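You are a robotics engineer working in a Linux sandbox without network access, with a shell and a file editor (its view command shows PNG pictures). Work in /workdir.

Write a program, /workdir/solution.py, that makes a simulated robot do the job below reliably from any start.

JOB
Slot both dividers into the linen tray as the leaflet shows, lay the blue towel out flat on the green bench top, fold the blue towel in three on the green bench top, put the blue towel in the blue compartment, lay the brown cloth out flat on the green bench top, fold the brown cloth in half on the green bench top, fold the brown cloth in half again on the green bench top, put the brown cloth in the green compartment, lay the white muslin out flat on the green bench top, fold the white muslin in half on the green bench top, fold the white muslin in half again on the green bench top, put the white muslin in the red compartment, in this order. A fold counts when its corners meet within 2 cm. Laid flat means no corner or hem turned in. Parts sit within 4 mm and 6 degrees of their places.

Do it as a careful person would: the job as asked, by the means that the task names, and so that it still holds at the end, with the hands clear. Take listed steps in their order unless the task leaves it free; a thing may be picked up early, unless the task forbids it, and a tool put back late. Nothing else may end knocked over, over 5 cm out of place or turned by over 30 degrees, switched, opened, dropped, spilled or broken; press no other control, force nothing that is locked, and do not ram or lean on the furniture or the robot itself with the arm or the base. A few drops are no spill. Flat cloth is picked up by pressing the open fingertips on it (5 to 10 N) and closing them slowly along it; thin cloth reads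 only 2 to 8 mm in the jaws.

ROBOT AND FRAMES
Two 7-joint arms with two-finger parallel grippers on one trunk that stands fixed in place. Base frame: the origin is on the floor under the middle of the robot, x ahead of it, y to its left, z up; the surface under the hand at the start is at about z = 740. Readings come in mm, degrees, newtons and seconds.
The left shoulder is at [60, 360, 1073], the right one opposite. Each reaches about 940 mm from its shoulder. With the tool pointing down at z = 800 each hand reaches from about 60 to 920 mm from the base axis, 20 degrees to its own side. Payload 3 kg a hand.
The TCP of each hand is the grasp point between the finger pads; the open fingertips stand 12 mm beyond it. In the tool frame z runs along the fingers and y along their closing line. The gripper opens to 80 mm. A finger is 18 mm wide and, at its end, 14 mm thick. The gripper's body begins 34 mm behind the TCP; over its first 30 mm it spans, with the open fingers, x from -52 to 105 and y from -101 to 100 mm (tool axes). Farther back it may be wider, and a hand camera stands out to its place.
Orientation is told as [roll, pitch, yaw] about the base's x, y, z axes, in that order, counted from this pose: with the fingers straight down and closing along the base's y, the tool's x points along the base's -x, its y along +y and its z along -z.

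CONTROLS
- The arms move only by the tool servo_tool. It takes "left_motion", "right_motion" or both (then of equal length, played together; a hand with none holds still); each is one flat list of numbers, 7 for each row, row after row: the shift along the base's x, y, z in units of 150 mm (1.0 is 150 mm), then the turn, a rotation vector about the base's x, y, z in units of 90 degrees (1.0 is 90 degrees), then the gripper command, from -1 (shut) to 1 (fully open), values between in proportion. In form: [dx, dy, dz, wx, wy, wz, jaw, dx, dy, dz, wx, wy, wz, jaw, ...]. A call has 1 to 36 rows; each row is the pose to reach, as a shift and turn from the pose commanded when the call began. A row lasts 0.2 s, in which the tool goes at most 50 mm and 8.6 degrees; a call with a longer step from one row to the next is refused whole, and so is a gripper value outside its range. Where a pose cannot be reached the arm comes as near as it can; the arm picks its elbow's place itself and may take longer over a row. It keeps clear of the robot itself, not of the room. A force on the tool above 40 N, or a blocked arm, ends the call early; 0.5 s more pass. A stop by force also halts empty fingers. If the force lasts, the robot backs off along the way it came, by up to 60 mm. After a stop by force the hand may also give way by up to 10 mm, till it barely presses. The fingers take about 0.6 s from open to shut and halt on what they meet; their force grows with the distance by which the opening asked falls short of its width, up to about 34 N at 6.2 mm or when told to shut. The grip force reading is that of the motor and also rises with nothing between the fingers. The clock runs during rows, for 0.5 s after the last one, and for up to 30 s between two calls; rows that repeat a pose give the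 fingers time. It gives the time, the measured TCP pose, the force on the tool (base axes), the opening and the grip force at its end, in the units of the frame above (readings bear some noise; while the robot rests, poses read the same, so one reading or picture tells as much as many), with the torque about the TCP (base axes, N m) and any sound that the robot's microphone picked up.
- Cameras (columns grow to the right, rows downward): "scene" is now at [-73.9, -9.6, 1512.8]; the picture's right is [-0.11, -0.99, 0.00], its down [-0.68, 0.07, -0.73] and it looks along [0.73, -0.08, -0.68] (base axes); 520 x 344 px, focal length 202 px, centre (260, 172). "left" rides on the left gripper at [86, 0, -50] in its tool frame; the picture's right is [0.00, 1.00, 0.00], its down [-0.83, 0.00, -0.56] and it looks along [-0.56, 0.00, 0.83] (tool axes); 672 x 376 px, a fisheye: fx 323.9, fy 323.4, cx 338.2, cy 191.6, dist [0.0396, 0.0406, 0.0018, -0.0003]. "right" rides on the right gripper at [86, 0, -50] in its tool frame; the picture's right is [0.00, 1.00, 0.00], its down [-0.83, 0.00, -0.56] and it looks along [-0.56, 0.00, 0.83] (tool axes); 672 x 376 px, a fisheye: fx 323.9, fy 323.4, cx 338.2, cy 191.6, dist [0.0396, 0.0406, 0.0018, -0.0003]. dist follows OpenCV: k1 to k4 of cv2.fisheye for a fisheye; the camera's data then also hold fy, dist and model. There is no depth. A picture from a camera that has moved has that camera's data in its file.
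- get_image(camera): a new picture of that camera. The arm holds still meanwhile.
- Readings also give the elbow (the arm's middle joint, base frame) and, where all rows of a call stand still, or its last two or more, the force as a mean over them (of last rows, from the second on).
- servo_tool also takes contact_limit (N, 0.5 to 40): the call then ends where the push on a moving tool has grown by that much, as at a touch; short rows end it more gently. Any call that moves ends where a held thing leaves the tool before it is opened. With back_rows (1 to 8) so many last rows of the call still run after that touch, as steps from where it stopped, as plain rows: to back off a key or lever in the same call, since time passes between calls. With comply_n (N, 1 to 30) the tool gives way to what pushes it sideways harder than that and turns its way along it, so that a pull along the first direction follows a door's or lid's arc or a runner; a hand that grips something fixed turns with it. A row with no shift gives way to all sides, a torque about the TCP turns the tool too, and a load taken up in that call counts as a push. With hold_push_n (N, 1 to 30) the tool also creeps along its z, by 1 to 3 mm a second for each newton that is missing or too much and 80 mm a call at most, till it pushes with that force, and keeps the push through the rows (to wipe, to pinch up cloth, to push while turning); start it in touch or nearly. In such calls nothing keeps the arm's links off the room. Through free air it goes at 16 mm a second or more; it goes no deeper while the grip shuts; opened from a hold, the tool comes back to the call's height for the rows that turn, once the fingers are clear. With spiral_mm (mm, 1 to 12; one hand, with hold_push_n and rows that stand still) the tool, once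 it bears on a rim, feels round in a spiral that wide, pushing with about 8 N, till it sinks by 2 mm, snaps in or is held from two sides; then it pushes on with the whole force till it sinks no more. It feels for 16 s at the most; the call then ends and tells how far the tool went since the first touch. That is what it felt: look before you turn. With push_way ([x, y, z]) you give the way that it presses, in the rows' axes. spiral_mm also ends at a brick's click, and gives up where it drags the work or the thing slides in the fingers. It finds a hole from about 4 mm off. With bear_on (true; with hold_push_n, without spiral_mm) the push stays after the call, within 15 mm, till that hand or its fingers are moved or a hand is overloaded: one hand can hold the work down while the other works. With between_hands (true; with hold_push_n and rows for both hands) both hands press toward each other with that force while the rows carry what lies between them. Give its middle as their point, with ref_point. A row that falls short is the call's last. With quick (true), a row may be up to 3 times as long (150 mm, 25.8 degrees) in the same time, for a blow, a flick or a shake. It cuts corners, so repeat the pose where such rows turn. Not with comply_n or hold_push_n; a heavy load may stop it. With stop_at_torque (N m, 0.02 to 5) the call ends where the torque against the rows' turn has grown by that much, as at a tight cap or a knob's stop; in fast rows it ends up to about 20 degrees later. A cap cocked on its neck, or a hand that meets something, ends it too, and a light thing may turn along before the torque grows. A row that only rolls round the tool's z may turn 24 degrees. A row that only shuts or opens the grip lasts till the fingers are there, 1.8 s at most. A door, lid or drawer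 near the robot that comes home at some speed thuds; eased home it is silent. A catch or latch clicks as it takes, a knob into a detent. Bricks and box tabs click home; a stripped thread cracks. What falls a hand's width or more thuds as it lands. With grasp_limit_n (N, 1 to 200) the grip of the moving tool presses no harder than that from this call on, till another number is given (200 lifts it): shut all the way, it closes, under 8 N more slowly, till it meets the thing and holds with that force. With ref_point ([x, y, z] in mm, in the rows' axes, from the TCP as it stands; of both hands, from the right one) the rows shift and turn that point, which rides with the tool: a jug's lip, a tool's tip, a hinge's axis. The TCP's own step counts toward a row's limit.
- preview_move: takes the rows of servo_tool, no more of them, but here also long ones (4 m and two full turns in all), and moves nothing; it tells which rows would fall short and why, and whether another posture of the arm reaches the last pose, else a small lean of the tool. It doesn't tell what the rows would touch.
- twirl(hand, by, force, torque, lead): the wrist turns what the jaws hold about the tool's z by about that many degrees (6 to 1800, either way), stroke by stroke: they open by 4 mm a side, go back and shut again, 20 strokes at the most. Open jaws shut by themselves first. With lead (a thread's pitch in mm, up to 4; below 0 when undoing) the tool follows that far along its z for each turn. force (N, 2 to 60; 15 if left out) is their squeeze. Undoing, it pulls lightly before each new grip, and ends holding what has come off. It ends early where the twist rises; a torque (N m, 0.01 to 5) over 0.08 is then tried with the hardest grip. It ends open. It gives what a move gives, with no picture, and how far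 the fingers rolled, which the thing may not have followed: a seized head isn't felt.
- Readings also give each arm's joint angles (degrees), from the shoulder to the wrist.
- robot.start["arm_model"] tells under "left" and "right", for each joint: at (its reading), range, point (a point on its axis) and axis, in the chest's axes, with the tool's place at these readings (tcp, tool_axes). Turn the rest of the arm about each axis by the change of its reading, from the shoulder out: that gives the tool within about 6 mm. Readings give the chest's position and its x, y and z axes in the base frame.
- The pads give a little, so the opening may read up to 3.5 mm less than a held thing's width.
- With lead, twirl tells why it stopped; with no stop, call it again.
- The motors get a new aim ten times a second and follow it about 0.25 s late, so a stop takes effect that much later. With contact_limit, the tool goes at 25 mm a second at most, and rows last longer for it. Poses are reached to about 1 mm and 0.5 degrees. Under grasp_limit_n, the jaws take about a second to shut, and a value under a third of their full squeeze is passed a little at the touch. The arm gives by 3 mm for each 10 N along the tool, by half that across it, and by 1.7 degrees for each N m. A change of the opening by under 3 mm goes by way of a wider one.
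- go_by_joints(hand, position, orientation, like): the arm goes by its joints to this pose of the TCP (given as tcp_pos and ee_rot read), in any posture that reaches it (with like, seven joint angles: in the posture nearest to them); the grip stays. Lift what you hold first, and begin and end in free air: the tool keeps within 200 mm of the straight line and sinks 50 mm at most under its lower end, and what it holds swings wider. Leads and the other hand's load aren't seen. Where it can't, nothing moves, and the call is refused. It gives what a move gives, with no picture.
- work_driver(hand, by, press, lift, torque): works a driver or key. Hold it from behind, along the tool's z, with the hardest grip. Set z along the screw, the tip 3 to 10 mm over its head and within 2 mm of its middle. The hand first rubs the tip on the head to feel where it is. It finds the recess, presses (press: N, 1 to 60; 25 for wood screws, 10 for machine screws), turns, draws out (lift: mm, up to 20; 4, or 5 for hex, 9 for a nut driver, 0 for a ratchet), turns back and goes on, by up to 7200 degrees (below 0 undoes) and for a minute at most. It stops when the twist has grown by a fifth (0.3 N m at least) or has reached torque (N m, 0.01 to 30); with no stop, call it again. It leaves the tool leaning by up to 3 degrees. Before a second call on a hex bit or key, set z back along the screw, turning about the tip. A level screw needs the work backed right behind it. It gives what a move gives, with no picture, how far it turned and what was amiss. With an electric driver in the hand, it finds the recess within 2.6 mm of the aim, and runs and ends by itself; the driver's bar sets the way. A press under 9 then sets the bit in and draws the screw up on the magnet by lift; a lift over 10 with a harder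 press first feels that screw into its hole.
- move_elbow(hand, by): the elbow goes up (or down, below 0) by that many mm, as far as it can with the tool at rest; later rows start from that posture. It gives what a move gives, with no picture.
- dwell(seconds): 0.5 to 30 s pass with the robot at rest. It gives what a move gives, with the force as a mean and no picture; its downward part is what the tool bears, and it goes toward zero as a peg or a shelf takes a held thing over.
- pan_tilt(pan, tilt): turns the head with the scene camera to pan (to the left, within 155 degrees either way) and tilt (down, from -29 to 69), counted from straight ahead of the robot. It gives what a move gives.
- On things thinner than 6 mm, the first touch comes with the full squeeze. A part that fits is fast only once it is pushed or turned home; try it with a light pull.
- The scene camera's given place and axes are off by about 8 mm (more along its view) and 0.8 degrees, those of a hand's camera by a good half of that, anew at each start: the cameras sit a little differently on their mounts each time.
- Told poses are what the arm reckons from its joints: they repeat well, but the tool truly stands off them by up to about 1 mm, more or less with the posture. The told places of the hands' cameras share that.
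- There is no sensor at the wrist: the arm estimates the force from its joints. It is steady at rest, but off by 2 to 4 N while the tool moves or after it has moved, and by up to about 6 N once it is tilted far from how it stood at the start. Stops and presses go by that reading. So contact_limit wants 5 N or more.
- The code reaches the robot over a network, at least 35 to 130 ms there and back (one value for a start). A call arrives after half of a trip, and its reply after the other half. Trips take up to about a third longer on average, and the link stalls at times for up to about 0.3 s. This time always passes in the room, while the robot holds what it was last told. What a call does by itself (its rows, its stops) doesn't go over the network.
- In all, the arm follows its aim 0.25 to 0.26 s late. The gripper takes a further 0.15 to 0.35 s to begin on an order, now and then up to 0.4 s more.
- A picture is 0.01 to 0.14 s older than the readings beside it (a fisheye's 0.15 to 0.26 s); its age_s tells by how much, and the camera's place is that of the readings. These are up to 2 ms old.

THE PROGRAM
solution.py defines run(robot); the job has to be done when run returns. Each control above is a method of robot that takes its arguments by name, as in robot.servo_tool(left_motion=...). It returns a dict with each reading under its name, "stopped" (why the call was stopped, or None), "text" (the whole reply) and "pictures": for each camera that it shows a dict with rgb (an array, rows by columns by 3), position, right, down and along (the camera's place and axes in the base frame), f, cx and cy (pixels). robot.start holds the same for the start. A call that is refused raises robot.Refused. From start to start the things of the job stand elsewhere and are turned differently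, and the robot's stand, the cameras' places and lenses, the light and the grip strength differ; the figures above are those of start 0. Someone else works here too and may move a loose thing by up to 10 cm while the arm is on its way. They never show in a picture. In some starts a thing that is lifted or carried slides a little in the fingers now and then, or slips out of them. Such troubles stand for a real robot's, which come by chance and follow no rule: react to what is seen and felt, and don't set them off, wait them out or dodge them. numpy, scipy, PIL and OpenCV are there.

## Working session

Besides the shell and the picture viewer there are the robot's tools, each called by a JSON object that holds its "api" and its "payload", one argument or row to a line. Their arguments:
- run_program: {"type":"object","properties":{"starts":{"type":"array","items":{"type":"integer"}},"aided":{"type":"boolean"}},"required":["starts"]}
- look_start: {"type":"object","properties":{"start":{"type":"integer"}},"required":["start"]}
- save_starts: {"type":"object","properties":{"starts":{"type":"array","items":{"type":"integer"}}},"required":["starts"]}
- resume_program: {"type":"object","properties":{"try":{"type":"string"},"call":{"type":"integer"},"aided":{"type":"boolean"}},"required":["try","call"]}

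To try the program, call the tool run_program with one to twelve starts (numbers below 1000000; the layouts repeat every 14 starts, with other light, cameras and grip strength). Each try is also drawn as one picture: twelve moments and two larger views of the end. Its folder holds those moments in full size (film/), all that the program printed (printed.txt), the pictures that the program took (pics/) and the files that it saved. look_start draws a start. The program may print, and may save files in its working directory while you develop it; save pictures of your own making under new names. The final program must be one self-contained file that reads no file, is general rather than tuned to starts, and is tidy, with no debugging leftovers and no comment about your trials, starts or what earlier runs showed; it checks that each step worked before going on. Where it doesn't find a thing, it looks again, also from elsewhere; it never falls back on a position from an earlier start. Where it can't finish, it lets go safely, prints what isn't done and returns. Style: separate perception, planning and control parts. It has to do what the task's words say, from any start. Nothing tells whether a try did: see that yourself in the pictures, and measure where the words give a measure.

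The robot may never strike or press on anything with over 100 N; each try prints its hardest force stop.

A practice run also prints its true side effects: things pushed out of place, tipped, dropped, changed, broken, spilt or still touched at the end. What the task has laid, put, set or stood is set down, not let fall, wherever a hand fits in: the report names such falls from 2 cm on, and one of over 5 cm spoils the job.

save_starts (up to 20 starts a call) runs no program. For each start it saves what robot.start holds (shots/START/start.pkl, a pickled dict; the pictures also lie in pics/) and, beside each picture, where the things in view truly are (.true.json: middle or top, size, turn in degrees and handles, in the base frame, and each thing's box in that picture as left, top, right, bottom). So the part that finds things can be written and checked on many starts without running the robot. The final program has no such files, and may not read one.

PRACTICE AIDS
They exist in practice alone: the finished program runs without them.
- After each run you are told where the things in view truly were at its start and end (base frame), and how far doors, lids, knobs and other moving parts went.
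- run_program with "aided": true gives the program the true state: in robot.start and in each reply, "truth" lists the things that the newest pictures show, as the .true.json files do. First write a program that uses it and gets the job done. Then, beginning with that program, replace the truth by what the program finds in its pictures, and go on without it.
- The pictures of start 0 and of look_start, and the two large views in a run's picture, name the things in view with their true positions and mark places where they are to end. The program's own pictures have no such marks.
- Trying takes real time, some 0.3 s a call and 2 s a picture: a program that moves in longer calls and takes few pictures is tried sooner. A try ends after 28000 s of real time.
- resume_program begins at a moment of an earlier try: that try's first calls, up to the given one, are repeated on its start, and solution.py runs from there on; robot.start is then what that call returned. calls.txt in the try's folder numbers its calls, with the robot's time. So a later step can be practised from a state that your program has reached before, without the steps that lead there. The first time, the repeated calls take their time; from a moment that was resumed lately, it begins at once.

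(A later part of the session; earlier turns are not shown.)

```bash
cd /workdir/dev; cat p3a_pose.py p3b_cloth.py
```

```text
# ----------------------------------------------------------------------------------------------
# Planning
# ----------------------------------------------------------------------------------------------

@dataclass(frozen=True, eq=False)
class Pose:
    """A hand's pose and opening.

    At yaw 0 the fingers close along y and the camera is on the robot's side of them. `lean` is
    the level direction in which the fingers point; its length is their angle from the vertical.
    """
    position: np.ndarray
    yaw: float = 0.0
    lean: tuple = (0.0, 0.0)
    opening: float = FULLY_OPEN

    @classmethod
    def from_vector(cls, v):
        return cls(np.array(v[:3]), float(v[3]), np.array(v[4:6]), float(v[6]))

    @classmethod
    def from_axes(cls, position, axes, near_yaw, opening):
        fingers = axes[:, 2]
        lean = unit(fingers[:2]) * np.degrees(np.arccos(np.clip(-fingers[2], -1, 1)))
        upright = rotation([-lean[1], lean[0], 0.0]) @ axes
        yaw = near_yaw + wrap(bearing(-upright[:, 0]) - near_yaw)
        return cls(np.array(position, float), yaw, lean, opening)

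    @property
    def vector(self):
        return np.concatenate([self.position, [self.yaw], self.lean, [self.opening]])

    @property
    def axes(self):
        return rotation([self.lean[1], -self.lean[0], 0]) @ rotation([0, 0, self.yaw]) @ FINGERS_DOWN

    @property
    def xy(self):
        return np.asarray(self.position[:2], float)

    def but(self, **changes):
        return replace(self, **changes)

    def toward(self, other, share):
        return Pose.from_vector(self.vector + share * (other.vector - self.vector))

    def at_z(self, z):
        return self.but(position=at_height(self.position, z))

    def shifted(self, xy=(0.0, 0.0), up=0.0):
        return self.but(position=self.position + np.append(xy, up))


def in_reach(hand, pose, margin=0.0):
    fingers = pose.axes[:, 2]
    to_shoulder = SHOULDER[hand] - pose.position + WRIST_BEHIND_TCP * fingers
    along = to_shoulder @ fingers
    across = np.linalg.norm(to_shoulder - along * fingers)
    return np.hypot(along, across - WRIST_ASIDE) <= WRIST_REACH - margin


def leant_to_reach(hand, pose, direction=None, most=45.0, margin=0.0):
    """The pose with the least extra lean that brings it within reach, or None."""
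    direction = unit(pose.xy - SHOULDER[hand][:2] if direction is None else direction)
    for angle in np.arange(0.0, most + 0.1, 2.5):
        leant = pose.but(lean=pose.lean + angle * direction)
        if in_reach(hand, leant, margin):
            return leant
    return None


def drawn_into_reach(hand, pose):
    """The pose, moved level toward the shoulder as far as need be."""
    step = 5.0 * unit(SHOULDER[hand][:2] - pose.xy)
    moved = (pose.shifted(i * step) for i in range(80))
    return next((p for p in moved if in_reach(hand, p, margin=3.0)), pose)


def yaw_range(hand, xy):
    """The least and the greatest yaw that the wrist allows at a place."""
    return np.sort(bearing(xy - SHOULDER[hand][:2]) + SIDE[hand] * np.array(WRIST_TURN))


def jaw_yaws(hand, xy, yaw):
    """The usable yaws that close the fingers along the same line as `yaw`."""
    low, high = yaw_range(hand, xy)
    return [float(y) for y in wrap(yaw, 180.0) + np.arange(-360, 361, 180) if low <= y <= high]


def jaw_yaw(hand, xy, yaw, liked):
    return min(jaw_yaws(hand, xy, yaw), key=lambda y: abs(y - liked))


def underside(pose):
    """The corners of the gripper's body on the fingers' side."""
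    return pose.position + np.array(GRIPPER_UNDERSIDE) @ pose.axes.T


def clearance(poses):
    """The least distance between the two hands."""
    left, right = (poses[hand].position + HAND_BALLS[:, :3] @ poses[hand].axes.T for hand in HANDS)
    radii = HAND_BALLS[:, 3]
    return (np.linalg.norm(left[:, None] - right, axis=2) - radii[:, None] - radii).min()


def kept_apart(poses, margin=45.0):
    """The two poses, moved away from each other as far as need be."""
    step = 6.0 * unit(poses["left"].xy - poses["right"].xy + [0.0, 1.0])
    for _ in range(40):
        if clearance(poses) >= margin:
            break
        poses = {hand: drawn_into_reach(hand, pose.shifted(SIDE[hand] * step))
                 for hand, pose in poses.items()}
    return poses


def together(steps):
    """A list of poses by hand, as paths by hand."""
    return {hand: [step[hand] for step in steps] for hand in steps[0]}


def route(starts, goals, height):
    """Steps for both hands that keep them apart, and no lower than `height` on the way."""
    def raised(poses):
        return {hand: drawn_into_reach(hand, pose.at_z(max(pose.position[2], height)))
                for hand, pose in poses.items()}

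    first, last = raised(starts), raised(goals)
    way = [{hand: first[hand].toward(last[hand], share).but(opening=goals[hand].opening)
            for hand in HANDS} for share in np.linspace(0, 1, 8)]
    if min(map(clearance, way)) < 45:
        way = [kept_apart(step) for step in way]
    else:
        way = [way[-1]]
    steps = [first] + way + [last, goals]
    return [step for before, step in zip([starts] + steps, steps)
            if any(dist(before[hand].vector, step[hand].vector) > 1 for hand in HANDS)] or [goals]


def camera_pose(place, yaw, tilt):
    """The pose that puts the hand's camera there, looking `tilt` ahead of straight down."""
    pose = Pose(np.zeros(3), yaw, (tilt - CAMERA_SQUINT) * heading(yaw))
    return pose.but(position=np.asarray(place, float) - pose.axes @ CAMERA_IN_TOOL)


def survey_poses(tray, bench):
    """Pairs of poses from which the cameras see the tray and the bench's edges from many sides."""
    left = [((60, -370), 1100, -50, 34), ((100, -270), 1050, 100, 34), ((100, -90), 1050, -75, 34)]
    right = [((-55, 245), 1030, -80, 34), ((-15, -165), 1040, 90, 29), ((45, 55), 1060, 150, 34)]
    return [{"left": camera_pose(at_height(bench.world(l[0]), l[1]), *l[2:]),
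             "right": camera_pose(at_height(tray.world(r[0]), r[1]), *r[2:])}
            for l, r in zip(left[::-1], right)]


def pose_above(xy, height, divider):
    """The right hand's pose for looking straight down, the picture's width along a divider."""
    return camera_pose(at_height(xy, BENCH_Z + height), 90.0 + divider.turn, 5.0)


def pose_beside(tray):
    """The right hand's pose for looking into the tray from over the red compartment's corner."""
    return camera_pose(at_height(tray.world((-130, 160)), BENCH_Z + 330), tray.yaw - 30, 30.0)


def divider_grasp(divider, frame):
    """The right hand's pose for taking a standing divider, or None.

    Where the divider is far, the hand leans across it; the fingers then tip it to their faces.
    """
    yaw = jaw_yaw("right", frame.origin, frame.yaw, 180.0 - divider.turn)
    across = left_of(heading(yaw))
    across *= np.sign(across @ (frame.origin - SHOULDER["right"][:2]))
    grasps = []
    for offset in divider.holds:
        upright = Pose(at_height(frame.origin + offset * heading(yaw), BENCH_Z + 33), yaw, opening=42.0)
        grasps.append(leant_to_reach("right", upright, across, most=32.5))
    return min(filter(None, grasps), key=lambda grasp: np.linalg.norm(grasp.lean), default=None)


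def divider_seat(divider, frame, grasp, tray):
    """The pose in which the divider, taken from `frame` by `grasp`, stands in its slots."""
    yaw = jaw_yaw("right", tray.world(divider.place), tray.yaw + divider.turn, grasp.yaw)
    xy = tray.world(divider.place) + (grasp.xy - frame.origin) @ heading(grasp.yaw) * heading(yaw)
    return Pose(at_height(xy, grasp.position[2] + TRAY_FLOOR_Z - BENCH_Z), yaw, opening=0.0)


def insertion_path(divider, seat, tray):
    """From over the slots to where both ends of the divider are level between the walls.

    The divider is hardly shorter than the gap. So one end is dipped in first and kept against its
    wall till the other is in: the long divider's heavier end, the short one's at the long divider.
    On the way down it weaves a little, so that an end which meets a rib drops into the slot.
    """
    first = unit(tray.origin - seat.xy) @ heading(seat.yaw) > 0
    ahead = heading(seat.yaw) * (1.0 if first else -1.0)
    rim = TRAY_RIM_Z - TRAY_FLOOR_Z + (4.0 if divider.turn else 1.0)
    marks = [(-3.0, 0.0, rim + 22, 3.2)]
    marks += [(np.interp(up, (-6, -1, 2), (4.5, 4.0, -3.0)), 2.0 * (-1) ** k, rim + up, 3.2)
              for k, up in enumerate(np.arange(13.0, -14.0, -2.0))]
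    marks += [(3.0, 0.0, rim - 16, 0.0)]
    return [seat.shifted(along * ahead + across * left_of(ahead), up).but(lean=-tilt * ahead)
            for along, across, up, tilt in marks]


def overview_poses(middle_y=0.0):
    return {hand: camera_pose((660, middle_y + 150 * SIDE[hand], 1220), 0.0, 18.0) for hand in HANDS}


def waiting_pose(hand):
    """Where a hand keeps out of the other's way."""
    return camera_pose((500, 540 * SIDE[hand], 1200), 0.0, 18.0)


def fingertip_depth(pose):
    """How far the lowest edge of the fingertips lies below the TCP."""
    lean = np.radians(np.linalg.norm(pose.lean))
    return FINGERTIP * np.cos(lean) + 9.0 * np.sin(lean)


def pinch_options(hand, xy, yaw, opening, play=0, floor=BENCH_Z):
    """(Awkwardness, pose) for the ways to set both fingertips on a spot, closing across `yaw`.

    The closing line may be turned by `play` degrees. For far spots the hand leans across it.
    """
    options = []
    for turn in np.arange(-play, play + 1, 15.0):
        for usable in jaw_yaws(hand, xy, yaw + turn):
            ahead = heading(usable) * np.sign(heading(usable) @ (xy - SHOULDER[hand][:2]))
            upright = Pose(at_height(xy, floor + FINGERTIP), usable, opening=opening)
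            pose = leant_to_reach(hand, upright, ahead, most=40.0, margin=2.0)
            if pose:
                pose = pose.at_z(floor + fingertip_depth(pose))
                if underside(pose)[:, 2].min() > floor + 6:
                    options.append((np.linalg.norm(pose.lean) / 25 + abs(turn) / 45, pose))
    return options


def best_pinch(options, liked):
    """Of such options, the pose that is least awkward and needs least turning from `liked`."""
    return min(options, key=lambda o: o[0] + abs(o[1].yaw - liked) / 900, default=(0, None))[1]


def reaching(hand, pose):
    """The pose with the lean that it needs, else moved toward the shoulder; clear of the bench."""
    pose = (leant_to_reach(hand, pose, most=45.0, margin=2.0)
            or drawn_into_reach(hand, pose.but(lean=42.0 * unit(pose.xy - SHOULDER[hand][:2]))))
    return pose.shifted(up=max(BENCH_Z + 7 - underside(pose)[:, 2].min(), 0.0))


@dataclass(frozen=True, eq=False)
class Span:
    """Two hands with a cloth between them. `turn` is the left hand's bearing from the right."""
    middle: np.ndarray
    turn: float
    gap: float
    yaws: np.ndarray

    @classmethod
    def of(cls, poses):
        left, right = poses["left"], poses["right"]
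        return cls((left.position + right.position) / 2, 90.0 + wrap(bearing(left.xy - right.xy) - 90.0),
                   dist(left.xy, right.xy), np.array([left.yaw, right.yaw]))

    def but(self, **changes):
        return replace(self, **changes)

    def at(self, x, y, height):
        return self.but(middle=np.array([x, y, BENCH_Z + height]))

    def toward(self, other, share):
        return Span(*(a + share * (b - a) for a, b in zip(vars(self).values(), vars(other).values())))

    def upright(self):
        half = np.append(heading(self.turn) * self.gap / 2, 0.0)
        return {hand: Pose(self.middle + SIDE[hand] * half, yaw, opening=0.0)
                for hand, yaw in zip(HANDS, self.yaws)}

    def poses(self):
        return {hand: reaching(hand, pose) for hand, pose in self.upright().items()}


def corner_pinches(hand, tip, way):
    """(Awkwardness, pose) for the ways to pinch up the hem that leaves a tip one way round."""
    hem, angle = tip.edges[way], np.radians(np.clip(tip.angle, 50, 130))
    along = np.clip((18 + 20 * np.cos(angle)) / np.sin(angle), 8, 36)
    xy = tip.xy - 3.0 * tip.inward + along * hem + 20.0 * way * left_of(hem)
    return pinch_options(hand, xy, bearing(hem), 44.0, play=45)


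@dataclass(frozen=True, eq=False)
class HemGrip:
    """A tip and a pinch for each hand. `side` is 1 if the cloth lies before them, else -1."""
    tips: dict
    pinches: dict
    side: float
    awkwardness: float

    @classmethod
    def plan(cls, pair, middle):
        """Plan for two tips of a cloth with this middle; None if the hands cannot take them."""
        tips = dict(zip(HANDS, sorted(pair, key=lambda tip: -tip.xy[1])))
        apart = tips["left"].xy - tips["right"].xy
        turn = bearing(apart)
        if abs(turn - 90) > 50:
            return None
        side = 1.0 if (middle - tips["right"].xy) @ left_of(apart) > 0 else -1.0
        options = []
        for hand in HANDS:
            way, chord = -side * SIDE[hand], turn - 90.0 - 90.0 * SIDE[hand]
            outward = chord + wrap(bearing(tips[hand].edges[way]) - chord)
            options.append([(cost, pose) for cost, pose in corner_pinches(hand, tips[hand], way)
                            if abs(pose.yaw - outward) < 50])
        grips = [cls(tips, dict(zip(HANDS, (left, right))), side, a + b)
                 for (a, left), (b, right) in itertools.product(*options)]
        grips.sort(key=lambda grip: grip.awkwardness)
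        return next((grip for grip in grips if clearance(grip.pinches) > 8
                     and Span.of(grip.pinches).gap > 115), None)


@dataclass(frozen=True, eq=False)
class Drag:
    """One hand's pinch at a tip, by which the cloth is hung up and drawn out sideways."""
    hand: str
    tip: Tip
    pinch: Pose

    @classmethod
    def plan(cls, tip):
        hand = "left" if tip.xy[1] > 0 else "right"
        pinch = best_pinch(corner_pinches(hand, tip, 1) + corner_pinches(hand, tip, -1), 0.0)
        return pinch and cls(hand, tip, pinch)


@dataclass(frozen=True, eq=False)
class Shove:
    """A shift of a cloth, and a turn about its middle."""
    shift: np.ndarray
    turn: float

    @classmethod
    def offering(cls, pair, outline, middle_y, fairly_open):
        """The shove that brings two tips level before the hands; for an open cloth, to its front."""
        ends = np.array([tip.xy for tip in pair]) - outline.middle
        across = left_of(ends[1] - ends[0])
        turn = wrap(-bearing(-across * np.sign(across @ ends[0])), 360.0 if fairly_open else 180.0)
        turn = wrap(turn, 180.0) if abs(turn) > 140 else turn
        turn = turn if abs(turn) >= 20 else 0.0
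        turned = Frame(np.zeros(2), turn)
        reach, front = turned.world(ends)[:, 0], turned.world(outline.rim - outline.middle)[:, 0].min()
        x = max(np.clip(715.0, 585 - reach.min(), 872 - reach.max()), (480 if fairly_open else 535) - front)
        return cls(np.array([x, middle_y]) - outline.middle, turn)

    @property
    def is_slight(self):
        return self.turn == 0 and np.linalg.norm(self.shift) < 25


def hem_chance(outline, tips, i, j, cloth):
    """How likely two tips are the ends of one hem.

    A rim that runs straight between them for a hem's length speaks for it. It speaks against it
    if they are too far apart, or if a likely corner lies between them on both sides.
    """
    chances, first, last = [tip.chance for tip in tips], tips[i], tips[j]
    between = min(max(chances[i + 1:j], default=0), max(chances[:i] + chances[j + 1:], default=0))
    off = np.abs(np.roll(outline.rim - first.xy, -first.index, axis=0) @ left_of(unit(last.xy - first.xy)))
    stray = min(part.max() for part in np.split(off, [last.index - first.index]))
    apart = dist(first.xy, last.xy)
    misfit = min(abs(apart + 6 - side) for side in cloth.size)
    return logistic(np.log(chances[i] * chances[j]) + 1.8 * outline.area / np.prod(cloth.size) - 0.1
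                    + 1.5 * np.exp(-(misfit / 14) ** 2 - (stray / 22) ** 2) - 0.25 * np.log1p(stray / 15)
                    - 2.8 * between - 0.16 * max(apart - cloth.size[0], 0.0))


def spreading_moves(outline, tips, cloth, tried, middle_y):
    """(Worth, move) for opening a cloth further, best first.

    `tried` lists where tips lie that have been taken in vain, singly or as a pair.
    """
    def freshness(chosen):
        return np.prod([0.25 if all(any(dist(tip.xy, xy) < 45 for tip in chosen) for xy in places) else 1.0
                        for places in tried])

    fairly_open = outline.area > 0.62 * np.prod(cloth.size)
    moves = [((0.05 + 0.1 * tip.chance) * freshness([tip]), Drag.plan(tip)) for tip in tips]
    for i, j in itertools.combinations(range(len(tips)), 2):
        pair = tips[i], tips[j]
        worth = (hem_chance(outline, tips, i, j, cloth) + 0.06 * (pair[0].chance + pair[1].chance)) * freshness(pair)
        grip, shove = HemGrip.plan(pair, outline.middle), Shove.offering(pair, outline, middle_y, fairly_open)
        if grip:
            moves.append((worth * 0.96 ** grip.awkwardness * (0.93 if grip.side > 0 else 1.0), grip))
        if dist(pair[0].xy, pair[1].xy) > 160 and not shove.is_slight:
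            moves.append((worth * (0.76 - abs(shove.turn) / 2000), shove))
    return sorted((move for move in moves if move[1] is not None), key=lambda move: -move[0])


def level_span(xy, height, gap):
    """A span along y whose fingers close across it, with the cameras on the outer sides."""
    return Span(at_height(xy, BENCH_Z + height), 90.0, gap, np.array([-90.0, 90.0]))


def levelling_path(pinches, middle_y):
    """From the pinches to a level span just above the bench; gives the steps and that span."""
    start = Span.of(pinches)
    level = level_span(np.clip(start.middle[:2], (590, middle_y - 25), (770, middle_y + 60)), 48,
                       max(start.gap - 12, 135.0))
    clear = {hand: pose.shifted(up=25).but(opening=0.0) for hand, pose in pinches.items()}
    raised = start.at(*start.middle[:2], 48)
    return [clear] + [raised.toward(level, share).poses() for share in np.linspace(0.2, 1, 5)], level


def laying_path(ends, way, drop, run_up):
    """From where a cloth hangs free, brush its lower hem on the bench, and draw it out to `ends`."""
    marks = [(drop + run_up + 15, drop + 35)]
    marks += [((drop + run_up) * share, (drop - 12) * share ** 0.9) for share in np.linspace(1, 0, 7)]
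    return [{hand: reaching(hand, end.shifted(-behind * way)
                            .at_z(max(BENCH_Z + FINGERTIP + height, end.position[2])))
             for hand, end in ends.items()} for behind, height in marks]
```

```bash
cd /workdir/dev; cat p3c_fold.py p4a_arms.py p4b_handling.py
```

```text
def slide_frames(outline, pivot, shift, turn):
    """The frames that a cloth passes through as it slides and turns, clear of what stands behind it."""
    frames = []
    for share in np.linspace(0, 1, 7 if abs(turn) >= 20 else 2):
        frame = Frame(pivot + share * shift, share * turn)
        beyond = frame.world(outline.rim - pivot)[:, 0].max() - BACK_LIMIT
        frames.append(Frame(frame.origin - [max(beyond, 0.0) * (share > 0), 0.0], frame.yaw))
    return frames


def paired_paths(outline, pivot, frames, ahead=0.0):
    """The poses in which two hands, far apart on an open cloth, take it through frames; or None."""
    start = 90.0 - frames[-1].yaw / 2
    for radius, nearer in sorted(itertools.product((150, 135, 120, 105, 90, 75), (0, 20, 40, 60)),
                                 key=lambda option: option[1] - option[0]):
        spots = {hand: outline.middle + [ahead - nearer, 0.0] + SIDE[hand] * radius * heading(start)
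                 for hand in HANDS}
        paths = {hand: [Pose(at_height(frame.world(spot - pivot), BENCH_Z + FINGERTIP),
                             start + frame.yaw - 90.0 - 90.0 * SIDE[hand], opening=24.0) for frame in frames]
                 for hand, spot in spots.items()}
        if (outline.grid.at(outline.depth, list(spots.values())).min() > 24
                and all(in_reach(hand, pose, 2.0) and pose.xy[0] > 552 for hand in HANDS for pose in paths[hand])):
            return paths
    return None


def twist_paths(outline, pivot, shift, turn):
    return paired_paths(outline, pivot, slide_frames(outline, pivot, shift, turn))


def ironing_paths(outline, shift):
    """Two hands' poses for sliding a cloth's front over the bench's edge, and back to `shift`.

    What is tucked under falls open there, and the edge smooths it as it comes back.
    """
    frames = [Frame(outline.middle + [x, 0.0], 0.0) for x in (0.0, -70.0)] + [Frame(outline.middle + shift, 0.0)]
    return paired_paths(outline, outline.middle, frames, np.ptp(outline.rim[:, 0]) / 6)


def smoothing_path(corner, middle):
    """A hand and its poses for stroking a raised corner down with the shut fingers; or None."""
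    hand, outward = "left" if corner[1] > middle[1] else "right", unit(corner - middle)
    end = best_pinch(pinch_options(hand, corner - 14 * outward, bearing(outward), 0.0, play=90), 0.0)
    return end and (hand, end.shifted(-42 * outward), end)


def shove_paths(outline, pivot, shift, turn):
    """The poses through which one hand's open fingertips slide and turn a cloth; or None.

    To slide the cloth they bear near its leading edge, to turn it far they bear on its middle.
    """
    twisting, frames = abs(turn) >= 20, slide_frames(outline, pivot, shift, turn)
    ways = [heading(outline.box()[0].yaw + 90 * k) for k in range(4)]
    way = max(ways, key=lambda way: way @ shift)
    spot = outline.foothold(0 * way if twisting else way)
    for nearer in np.arange(0.0, 200.0, 20.0):
        if outline.grid.at(outline.depth, [spot - [nearer, 0.0]])[0] < 12:
            return None
        places = [frame.world(spot - [nearer, 0.0] - pivot) for frame in frames]
        options = []
        for hand, line in itertools.product(HANDS, (0.0, 90.0) if twisting else (0.0,)):
            far = max(places, key=lambda xy: dist(xy, SHOULDER[hand][:2]))
            low, high = yaw_range(hand, places[-1])
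            for cost, pose in pinch_options(hand, far, bearing(way) + line, 76.0):
                if low < pose.yaw + turn < high and cost < (0.01 if twisting else 1.2):
                    cost += abs(pose.yaw + turn / 2 + 30 * SIDE[hand]) / 400 - SIDE[hand] * far[1] / 500
                    options.append((cost, {hand: [pose.shifted(xy - far).but(yaw=pose.yaw + frame.yaw)
                                                  for xy, frame in zip(places, frames)]}))
        if options:
            return min(options, key=lambda option: option[0])[1]
    return None


# Taking a hem at the bench's edge: the hand's pitch, how far in the upper fingertip bears, and
# how far the lower one keeps from the edge
CLAMP_PITCH, BITE, EDGE_CLEARANCE = 55.0, 21.0, 2.5


def hem_pose(hand, position, pitch, toe=0.0, opening=0.0):
    """A pose that points `pitch` ahead of straight down and closes in that same upright plane.

    The camera is on the outer side, and `toe` points the fingers toward the other hand.
    """
    sideways = Pose(np.zeros(3), -90.0 * SIDE[hand], (0.0, -SIDE[hand] * toe))
    return Pose.from_axes(position, rotation([0.0, -pitch, 0.0]) @ sideways.axes, sideways.yaw, opening)


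def hem_pose_in_reach(hand, position, least_pitch, toe=0.0):
    poses = [hem_pose(hand, position, pitch, toe) for pitch in np.arange(least_pitch, 92, 2.0)]
    return next((pose for pose in poses if in_reach(hand, pose, 2.0)), poses[0])


def edge_x(bench, y):
    """Where the bench's near edge is."""
    return bench.world([-BENCH_RIM, bench.local([bench.origin[0], y])[1]])[0]


def clamp_path(hand, bench, hem, top, toe):
    """The poses in which the fingers take a hem that lies at the bench's edge, without creasing it.

    The upper fingertip bears on the cloth and draws it over the edge, while the lower one rises
    before the edge. Gives the pose with the fingers just clear of the cloth, and the last one.
    """
    pitch = np.radians(CLAMP_PITCH)
    fingers, across = np.array([np.sin(pitch), 0, -np.cos(pitch)]), np.array([np.cos(pitch), 0, np.sin(pitch)])
    face = edge_x(bench, hem[1]) - EDGE_CLEARANCE

    def pose(x, slack):
        opening = (x - face) / across[0]
        position = np.array([x, hem[1], top]) - (FINGERTIP + 0.13 * toe) * fingers - opening / 2 * across
        return hem_pose(hand, position, CLAMP_PITCH, toe, min(opening + slack, FULLY_OPEN))

    return pose(np.clip(hem[0] + BITE, face + 6, face + 42), 8.0), pose(face, 0.0).shifted((-0.5, 0.0), up=1.0)


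def raising_path(hand, start, share, depth, toe):
    """The first half of the low arc on which a clamped hem is carried over that share of the depth.

    It ends where the camera sees the cloth's far edge.
    """
    marks = ((0.03, 28, 58), (0.12, 52, 42), (0.28, 70, 18), (0.48, 76, -4) if share == 1 else (0.6, 78, 14))
    return [hem_pose_in_reach(hand, at_height(start + [done * share * depth, 0.0], BENCH_Z + up), pitch, toe)
            for done, up, pitch in marks]


def lowering_path(hand, goal, toe):
    """The second half: it ends where the hem, once let go, falls on `goal`."""
    marks = ((70, 66, -20), (42, 52, -28), (28, 40, -28))
    return [hem_pose_in_reach(hand, at_height(goal - [short, 0.0], BENCH_Z + up), pitch, toe)
            for short, up, pitch in marks]


def stowing_paths(start, length, tray, cloth):
    """The right hand's ways to hang a folded cloth up by its front, to carry it past its
    compartment, and to draw it in over the far wall, so that its layers trail evenly."""
    def pose(xy, z, pitch):
        return drawn_into_reach("right", hem_pose_in_reach("right", at_height(xy, z), pitch))

    wall = tray.world((TRAY_INNER_HALF if cloth.place[0] >= 0 else -DIVIDER_THICKNESS / 2, cloth.place[1]))
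    room, top = 2 * dist(wall, tray.world(cloth.place)), TRAY_FLOOR_Z + DIVIDER_HEIGHT
    hanging, end = top + length + 26, min((room + length) / 2, room - 24)
    lift = [pose(start + [0.1 * length, 0], BENCH_Z + 0.5 * length, 45),
            pose(start + [0.55 * length, 0], hanging, 25)]
    lay = [pose(wall - [short, 0.0], z, pitch) for short, z, pitch in (
        (-12, hanging, 35), (-12, top + length - 32, 35), (0.25 * length, top + 0.72 * length - 22, 40),
        (0.55 * length, top + 0.36 * length - 10, 32), (0.85 * length, top + 6, 16), (end, top - 15, 5))]
    return lift, lay[:1], lay[1:]


# ----------------------------------------------------------------------------------------------
# Control
# ----------------------------------------------------------------------------------------------

# Paces, as the most mm and degrees in one row
FAST, BRISK, STEADY, GENTLE = (90.0, 16.0), (46.0, 8.0), (35.0, 8.0), (24.0, 8.0)
SLOW, CREEP, FEED = (12.0, 5.4), (3.0, 1.2), (1.4, 1.0)
ROWS_PER_CALL = 36


class Setback(Exception):
    """A try at a step went wrong; the step may be tried again."""


class GiveUp(Exception):
    """A step cannot be done."""


class Arms:
    """Moves the hands, and keeps their poses and readings."""

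    def __init__(self, robot):
        self.robot = robot
        self.pose = {hand: Pose(np.zeros(3), 70.0, opening=min(robot.start[f"{hand}_grip_width"],
                                                               FULLY_OPEN)) for hand in HANDS}
        self._read(robot.start, self.pose)

    def _read(self, reply, asked):
        self.readings = reply
        for hand, pose in {**self.pose, **asked}.items():
            turn = Rotation.from_euler("xyz", reply[f"{hand}_ee_rot"], degrees=True).as_matrix()
            self.pose[hand] = Pose.from_axes(reply[f"{hand}_tcp_pos"], turn @ FINGERS_DOWN,
                                             pose.yaw, pose.opening)

    def width(self, hand):
        return self.readings[f"{hand}_grip_width"]

    def squeeze(self, hand):
        return self.readings[f"{hand}_finger_force"]

    def _rows(self, paths, pace, settle):
        """The paths cut into rows: an array of rows by hands by pose vectors."""
        last, rows = np.array([self.pose[hand].vector for hand in paths]), []
        for poses in zip(*paths.values()):
            goal = np.array([pose.vector for pose in poses])
            last[:, 6] = goal[:, 6]
            change = goal - last
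            shift = np.linalg.norm(change[:, :3], axis=1).max()
            turn = np.linalg.norm(change[:, 3:6], axis=1).max() * 1.02
            count = max(int(np.ceil(max(shift / pace[0], turn / pace[1]))), 1)
            rows += [last + change * (i + 1) / count for i in range(count)]
            last = goal
        return np.array(rows + [last] * settle)

    def _motion(self, hand, vectors):
        start, numbers = self.pose[hand], []
        for pose in map(Pose.from_vector, vectors):
            turn = Rotation.from_matrix(pose.axes @ start.axes.T).as_rotvec(degrees=True)
            numbers += [*(pose.position - start.position) / 150, *turn / 90,
                        np.clip(2 * pose.opening / FULLY_OPEN - 1, -1, 1)]
        return [float(n) for n in numbers]

    def follow(self, paths, pace=BRISK, settle=0, **options):
        """Lead hands through their lists of poses together. Gives why they stopped, or None."""
        rows = self._rows(paths, pace, settle)
        if pace is FAST:
            options["quick"] = True
        while len(rows):
            turned = np.abs(rows[:, :, 3] - [self.pose[hand].yaw for hand in paths]).max(axis=1)
            count = min([ROWS_PER_CALL, len(rows), *np.flatnonzero(turned > 160)[:1] + 1])
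            part, rows = rows[:count], rows[count:]
            motions = {f"{hand}_motion": self._motion(hand, part[:, i]) for i, hand in enumerate(paths)}
            reply = self.robot.servo_tool(**motions, **options)
            self._read(reply, {hand: Pose.from_vector(part[-1, i]) for i, hand in enumerate(paths)})
            if reply["stopped"]:
                return reply["stopped"]
            if len(rows) and any(dist(self.pose[hand].vector[:6], part[-1, i, :6]) > 15
                                 for i, hand in enumerate(paths)):
                return "a hand fell short on its way"
        return None

    def go(self, paths, pace=BRISK, settle=0):
        """Like follow, for moves that should meet nothing and arrive."""
        stopped = self.follow(paths, pace, settle)
        if stopped:
            raise Setback(stopped)
        for hand, path in paths.items():
            if dist(self.pose[hand].position, path[-1].position) > 12:
                raise Setback(f"the {hand} hand fell short")

    def can_follow(self, paths):
        rows = self._rows(paths, (400.0, 60.0), 0)[:ROWS_PER_CALL]
        motions = {f"{hand}_motion": self._motion(hand, rows[:, i]) for i, hand in enumerate(paths)}
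        text = self.robot.preview_move(**motions)["text"]
        if "fall short" in text: log("preview", text[:200].replace("\n", " "))  # DEV
        return "fall short" not in text

    def set_openings(self, openings):
        """Work the fingers where the hands stand; `openings` gives each hand's successive widths."""
        return self.follow({hand: [self.pose[hand].but(opening=w) for w in widths]
                            for hand, widths in openings.items()})

    def shut(self, hands):
        """Shut the fingers hard. Where they stall, easing off a little frees them."""
        self.set_openings({hand: [0.0] for hand in hands})
        for _ in range(2):
            weak = [hand for hand in hands if self.squeeze(hand) < 15 and self.width(hand) > 0.5]
            if weak:
                self.set_openings({hand: [self.width(hand) + 1.5, 0.0] for hand in weak})

    def travel(self, goals, height=BENCH_Z + 150):
        """Take empty hands to their goals, going no lower than `height` between them."""
        self.go(together(route(dict(self.pose), {**self.pose, **goals}, height)), FAST, settle=2)

    def let_go(self):
        """Open the hands where they are and raise them."""
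        low = {hand: pose for hand, pose in self.pose.items() if pose.position[2] < BENCH_Z + 140}
        self.follow({hand: [pose.shifted(up=3).but(opening=max(pose.opening, 40.0))] * 2
                     for hand, pose in self.pose.items()})
        if low:
            self.follow({hand: [self.pose[hand].at_z(BENCH_Z + 150)] for hand in low})


class Eyes:
    """Takes the hand cameras' pictures."""

    def __init__(self, robot, arms):
        self.robot, self.arms = robot, arms
        self.cameras = {hand: Camera() for hand in HANDS}

    def view(self, hand):
        picture = self.robot.get_image(camera=hand)["pictures"][hand]
        return View(picture, self.cameras[hand], self.arms.width(hand))

    def views_from(self, poses):
        self.arms.travel({hand: drawn_into_reach(hand, pose) for hand, pose in poses.items()})
        return {hand: self.view(hand) for hand in poses}


class Handling:
    """The hands' moves on cloth."""

    def __init__(self, arms):
        self.arms = arms

    def hover(self, poses):
        """Bring hands over their poses, and any other hand out of the way."""
        self.arms.travel({hand: poses[hand].shifted(up=65) if hand in poses else waiting_pose(hand)
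                          for hand in HANDS}, BENCH_Z + 130)

    def press(self, poses, force, clear=5.0):
        """From above, set the open fingertips on the cloth."""
        arms = self.arms
        arms.follow({hand: [pose.shifted(up=clear)] for hand, pose in poses.items()}, GENTLE)
        arms.follow({hand: [arms.pose[hand]] for hand in poses}, settle=2, hold_push_n=force,
                    push_way=[0, 0, -1])

    def shove(self, paths, clear):
        """Slide a cloth under the fingertips."""
        arms, starts = self.arms, {hand: path[0] for hand, path in paths.items()}
        self.hover(starts)
        self.press(starts, 6.0, clear)
        arms.follow({hand: [pose.at_z(arms.pose[hand].position[2]) for pose in path[1:]]
                     for hand, path in paths.items()}, SLOW, settle=1, hold_push_n=6.0, push_way=[0, 0, -1])
        arms.go({hand: [arms.pose[hand].shifted(up=60)] for hand in paths})

    def pinch(self, poses, middle, clear=6.0):
        """Pinch the cloth up; a hand that catches nothing tries again, nearer the cloth's middle."""
        arms, empty = self.arms, dict(poses)
        self.hover(poses)
        for _ in range(3):
            self.press(empty, 7.0, clear)
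            arms.shut(list(empty))
            log("pinch", {h: (arms.width(h), arms.pose[h].position, round(g.yaw), round(np.linalg.norm(g.lean))) for h, g in empty.items()})  # DEV
            empty = {hand: pose.shifted(10 * unit(middle - pose.xy)).but(opening=min(pose.opening + 14, 76))
                     for hand, pose in empty.items() if arms.width(hand) < 0.8}
            if not empty:
                return
            arms.go({hand: [arms.pose[hand].shifted(up=25), pose.shifted(up=30)]
                     for hand, pose in empty.items()}, GENTLE, settle=2)
        raise Setback("the fingers did not catch it")

    def release(self, hands, opening, away=(0.0, 0.0)):
        """Open the fingers, clear of the bench, and raise them."""
        arms = self.arms
        lowest = {hand: BENCH_Z + fingertip_depth(arms.pose[hand]) + 4 for hand in hands}
        arms.follow({hand: [arms.pose[hand].at_z(max(arms.pose[hand].position[2], z)).but(opening=opening)]
                     for hand, z in lowest.items()})
        arms.go({hand: [drawn_into_reach(hand, arms.pose[hand].shifted(away, up=up)) for up in (16, 70)]
                 for hand in hands}, GENTLE)

    def stretch(self, span, most):
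        """Part the hands till the cloth between them is taut. Gives the gap to carry it at."""
        self.arms.follow(together([span.but(gap=most).poses()]), SLOW, contact_limit=6)
        return Span.of(self.arms.pose).gap - 6

    def smooth(self, hand, start, end):
        """Stroke along just above the cloth, and press on it at the stroke's end."""
        arms = self.arms
        self.hover({hand: start})
        arms.go({hand: [start.shifted(up=5)]}, GENTLE)
        self.press({hand: end}, 7.0)
        arms.go({hand: [arms.pose[hand].shifted(up=60)]})

    def clamp(self, paths):
        """Take a hem at the bench's edge between the fingers. Gives whether all hands hold it."""
        arms = self.arms
        starts = {hand: start for hand, (start, _) in paths.items()}
        above = {hand: start.shifted((-12.0, 20.0 * SIDE[hand]), up=90) for hand, start in starts.items()}
        arms.travel({hand: above.get(hand, waiting_pose(hand)) for hand in HANDS})
        arms.go({hand: [start.shifted((-3.0, 0.0), up=14), start] for hand, start in starts.items()}, GENTLE, 1)
        arms.follow({hand: [start.but(opening=0.0)] for hand, start in starts.items()}, settle=1, grasp_limit_n=10)
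        arms.follow({hand: [end] for hand, (_, end) in paths.items()}, FEED)
        arms.follow({hand: [arms.pose[hand]] for hand in paths}, grasp_limit_n=200)
        arms.shut(list(paths))
        peek(arms, paths, "clamp")  # DEV
        if all(0.6 < arms.width(hand) < 16 for hand in paths):
            return True
        arms.set_openings({hand: [30.0] for hand in paths})
        arms.go({hand: [start.shifted((-25.0, 0.0), up=25), above[hand]] for hand, start in starts.items()})
        return False
```

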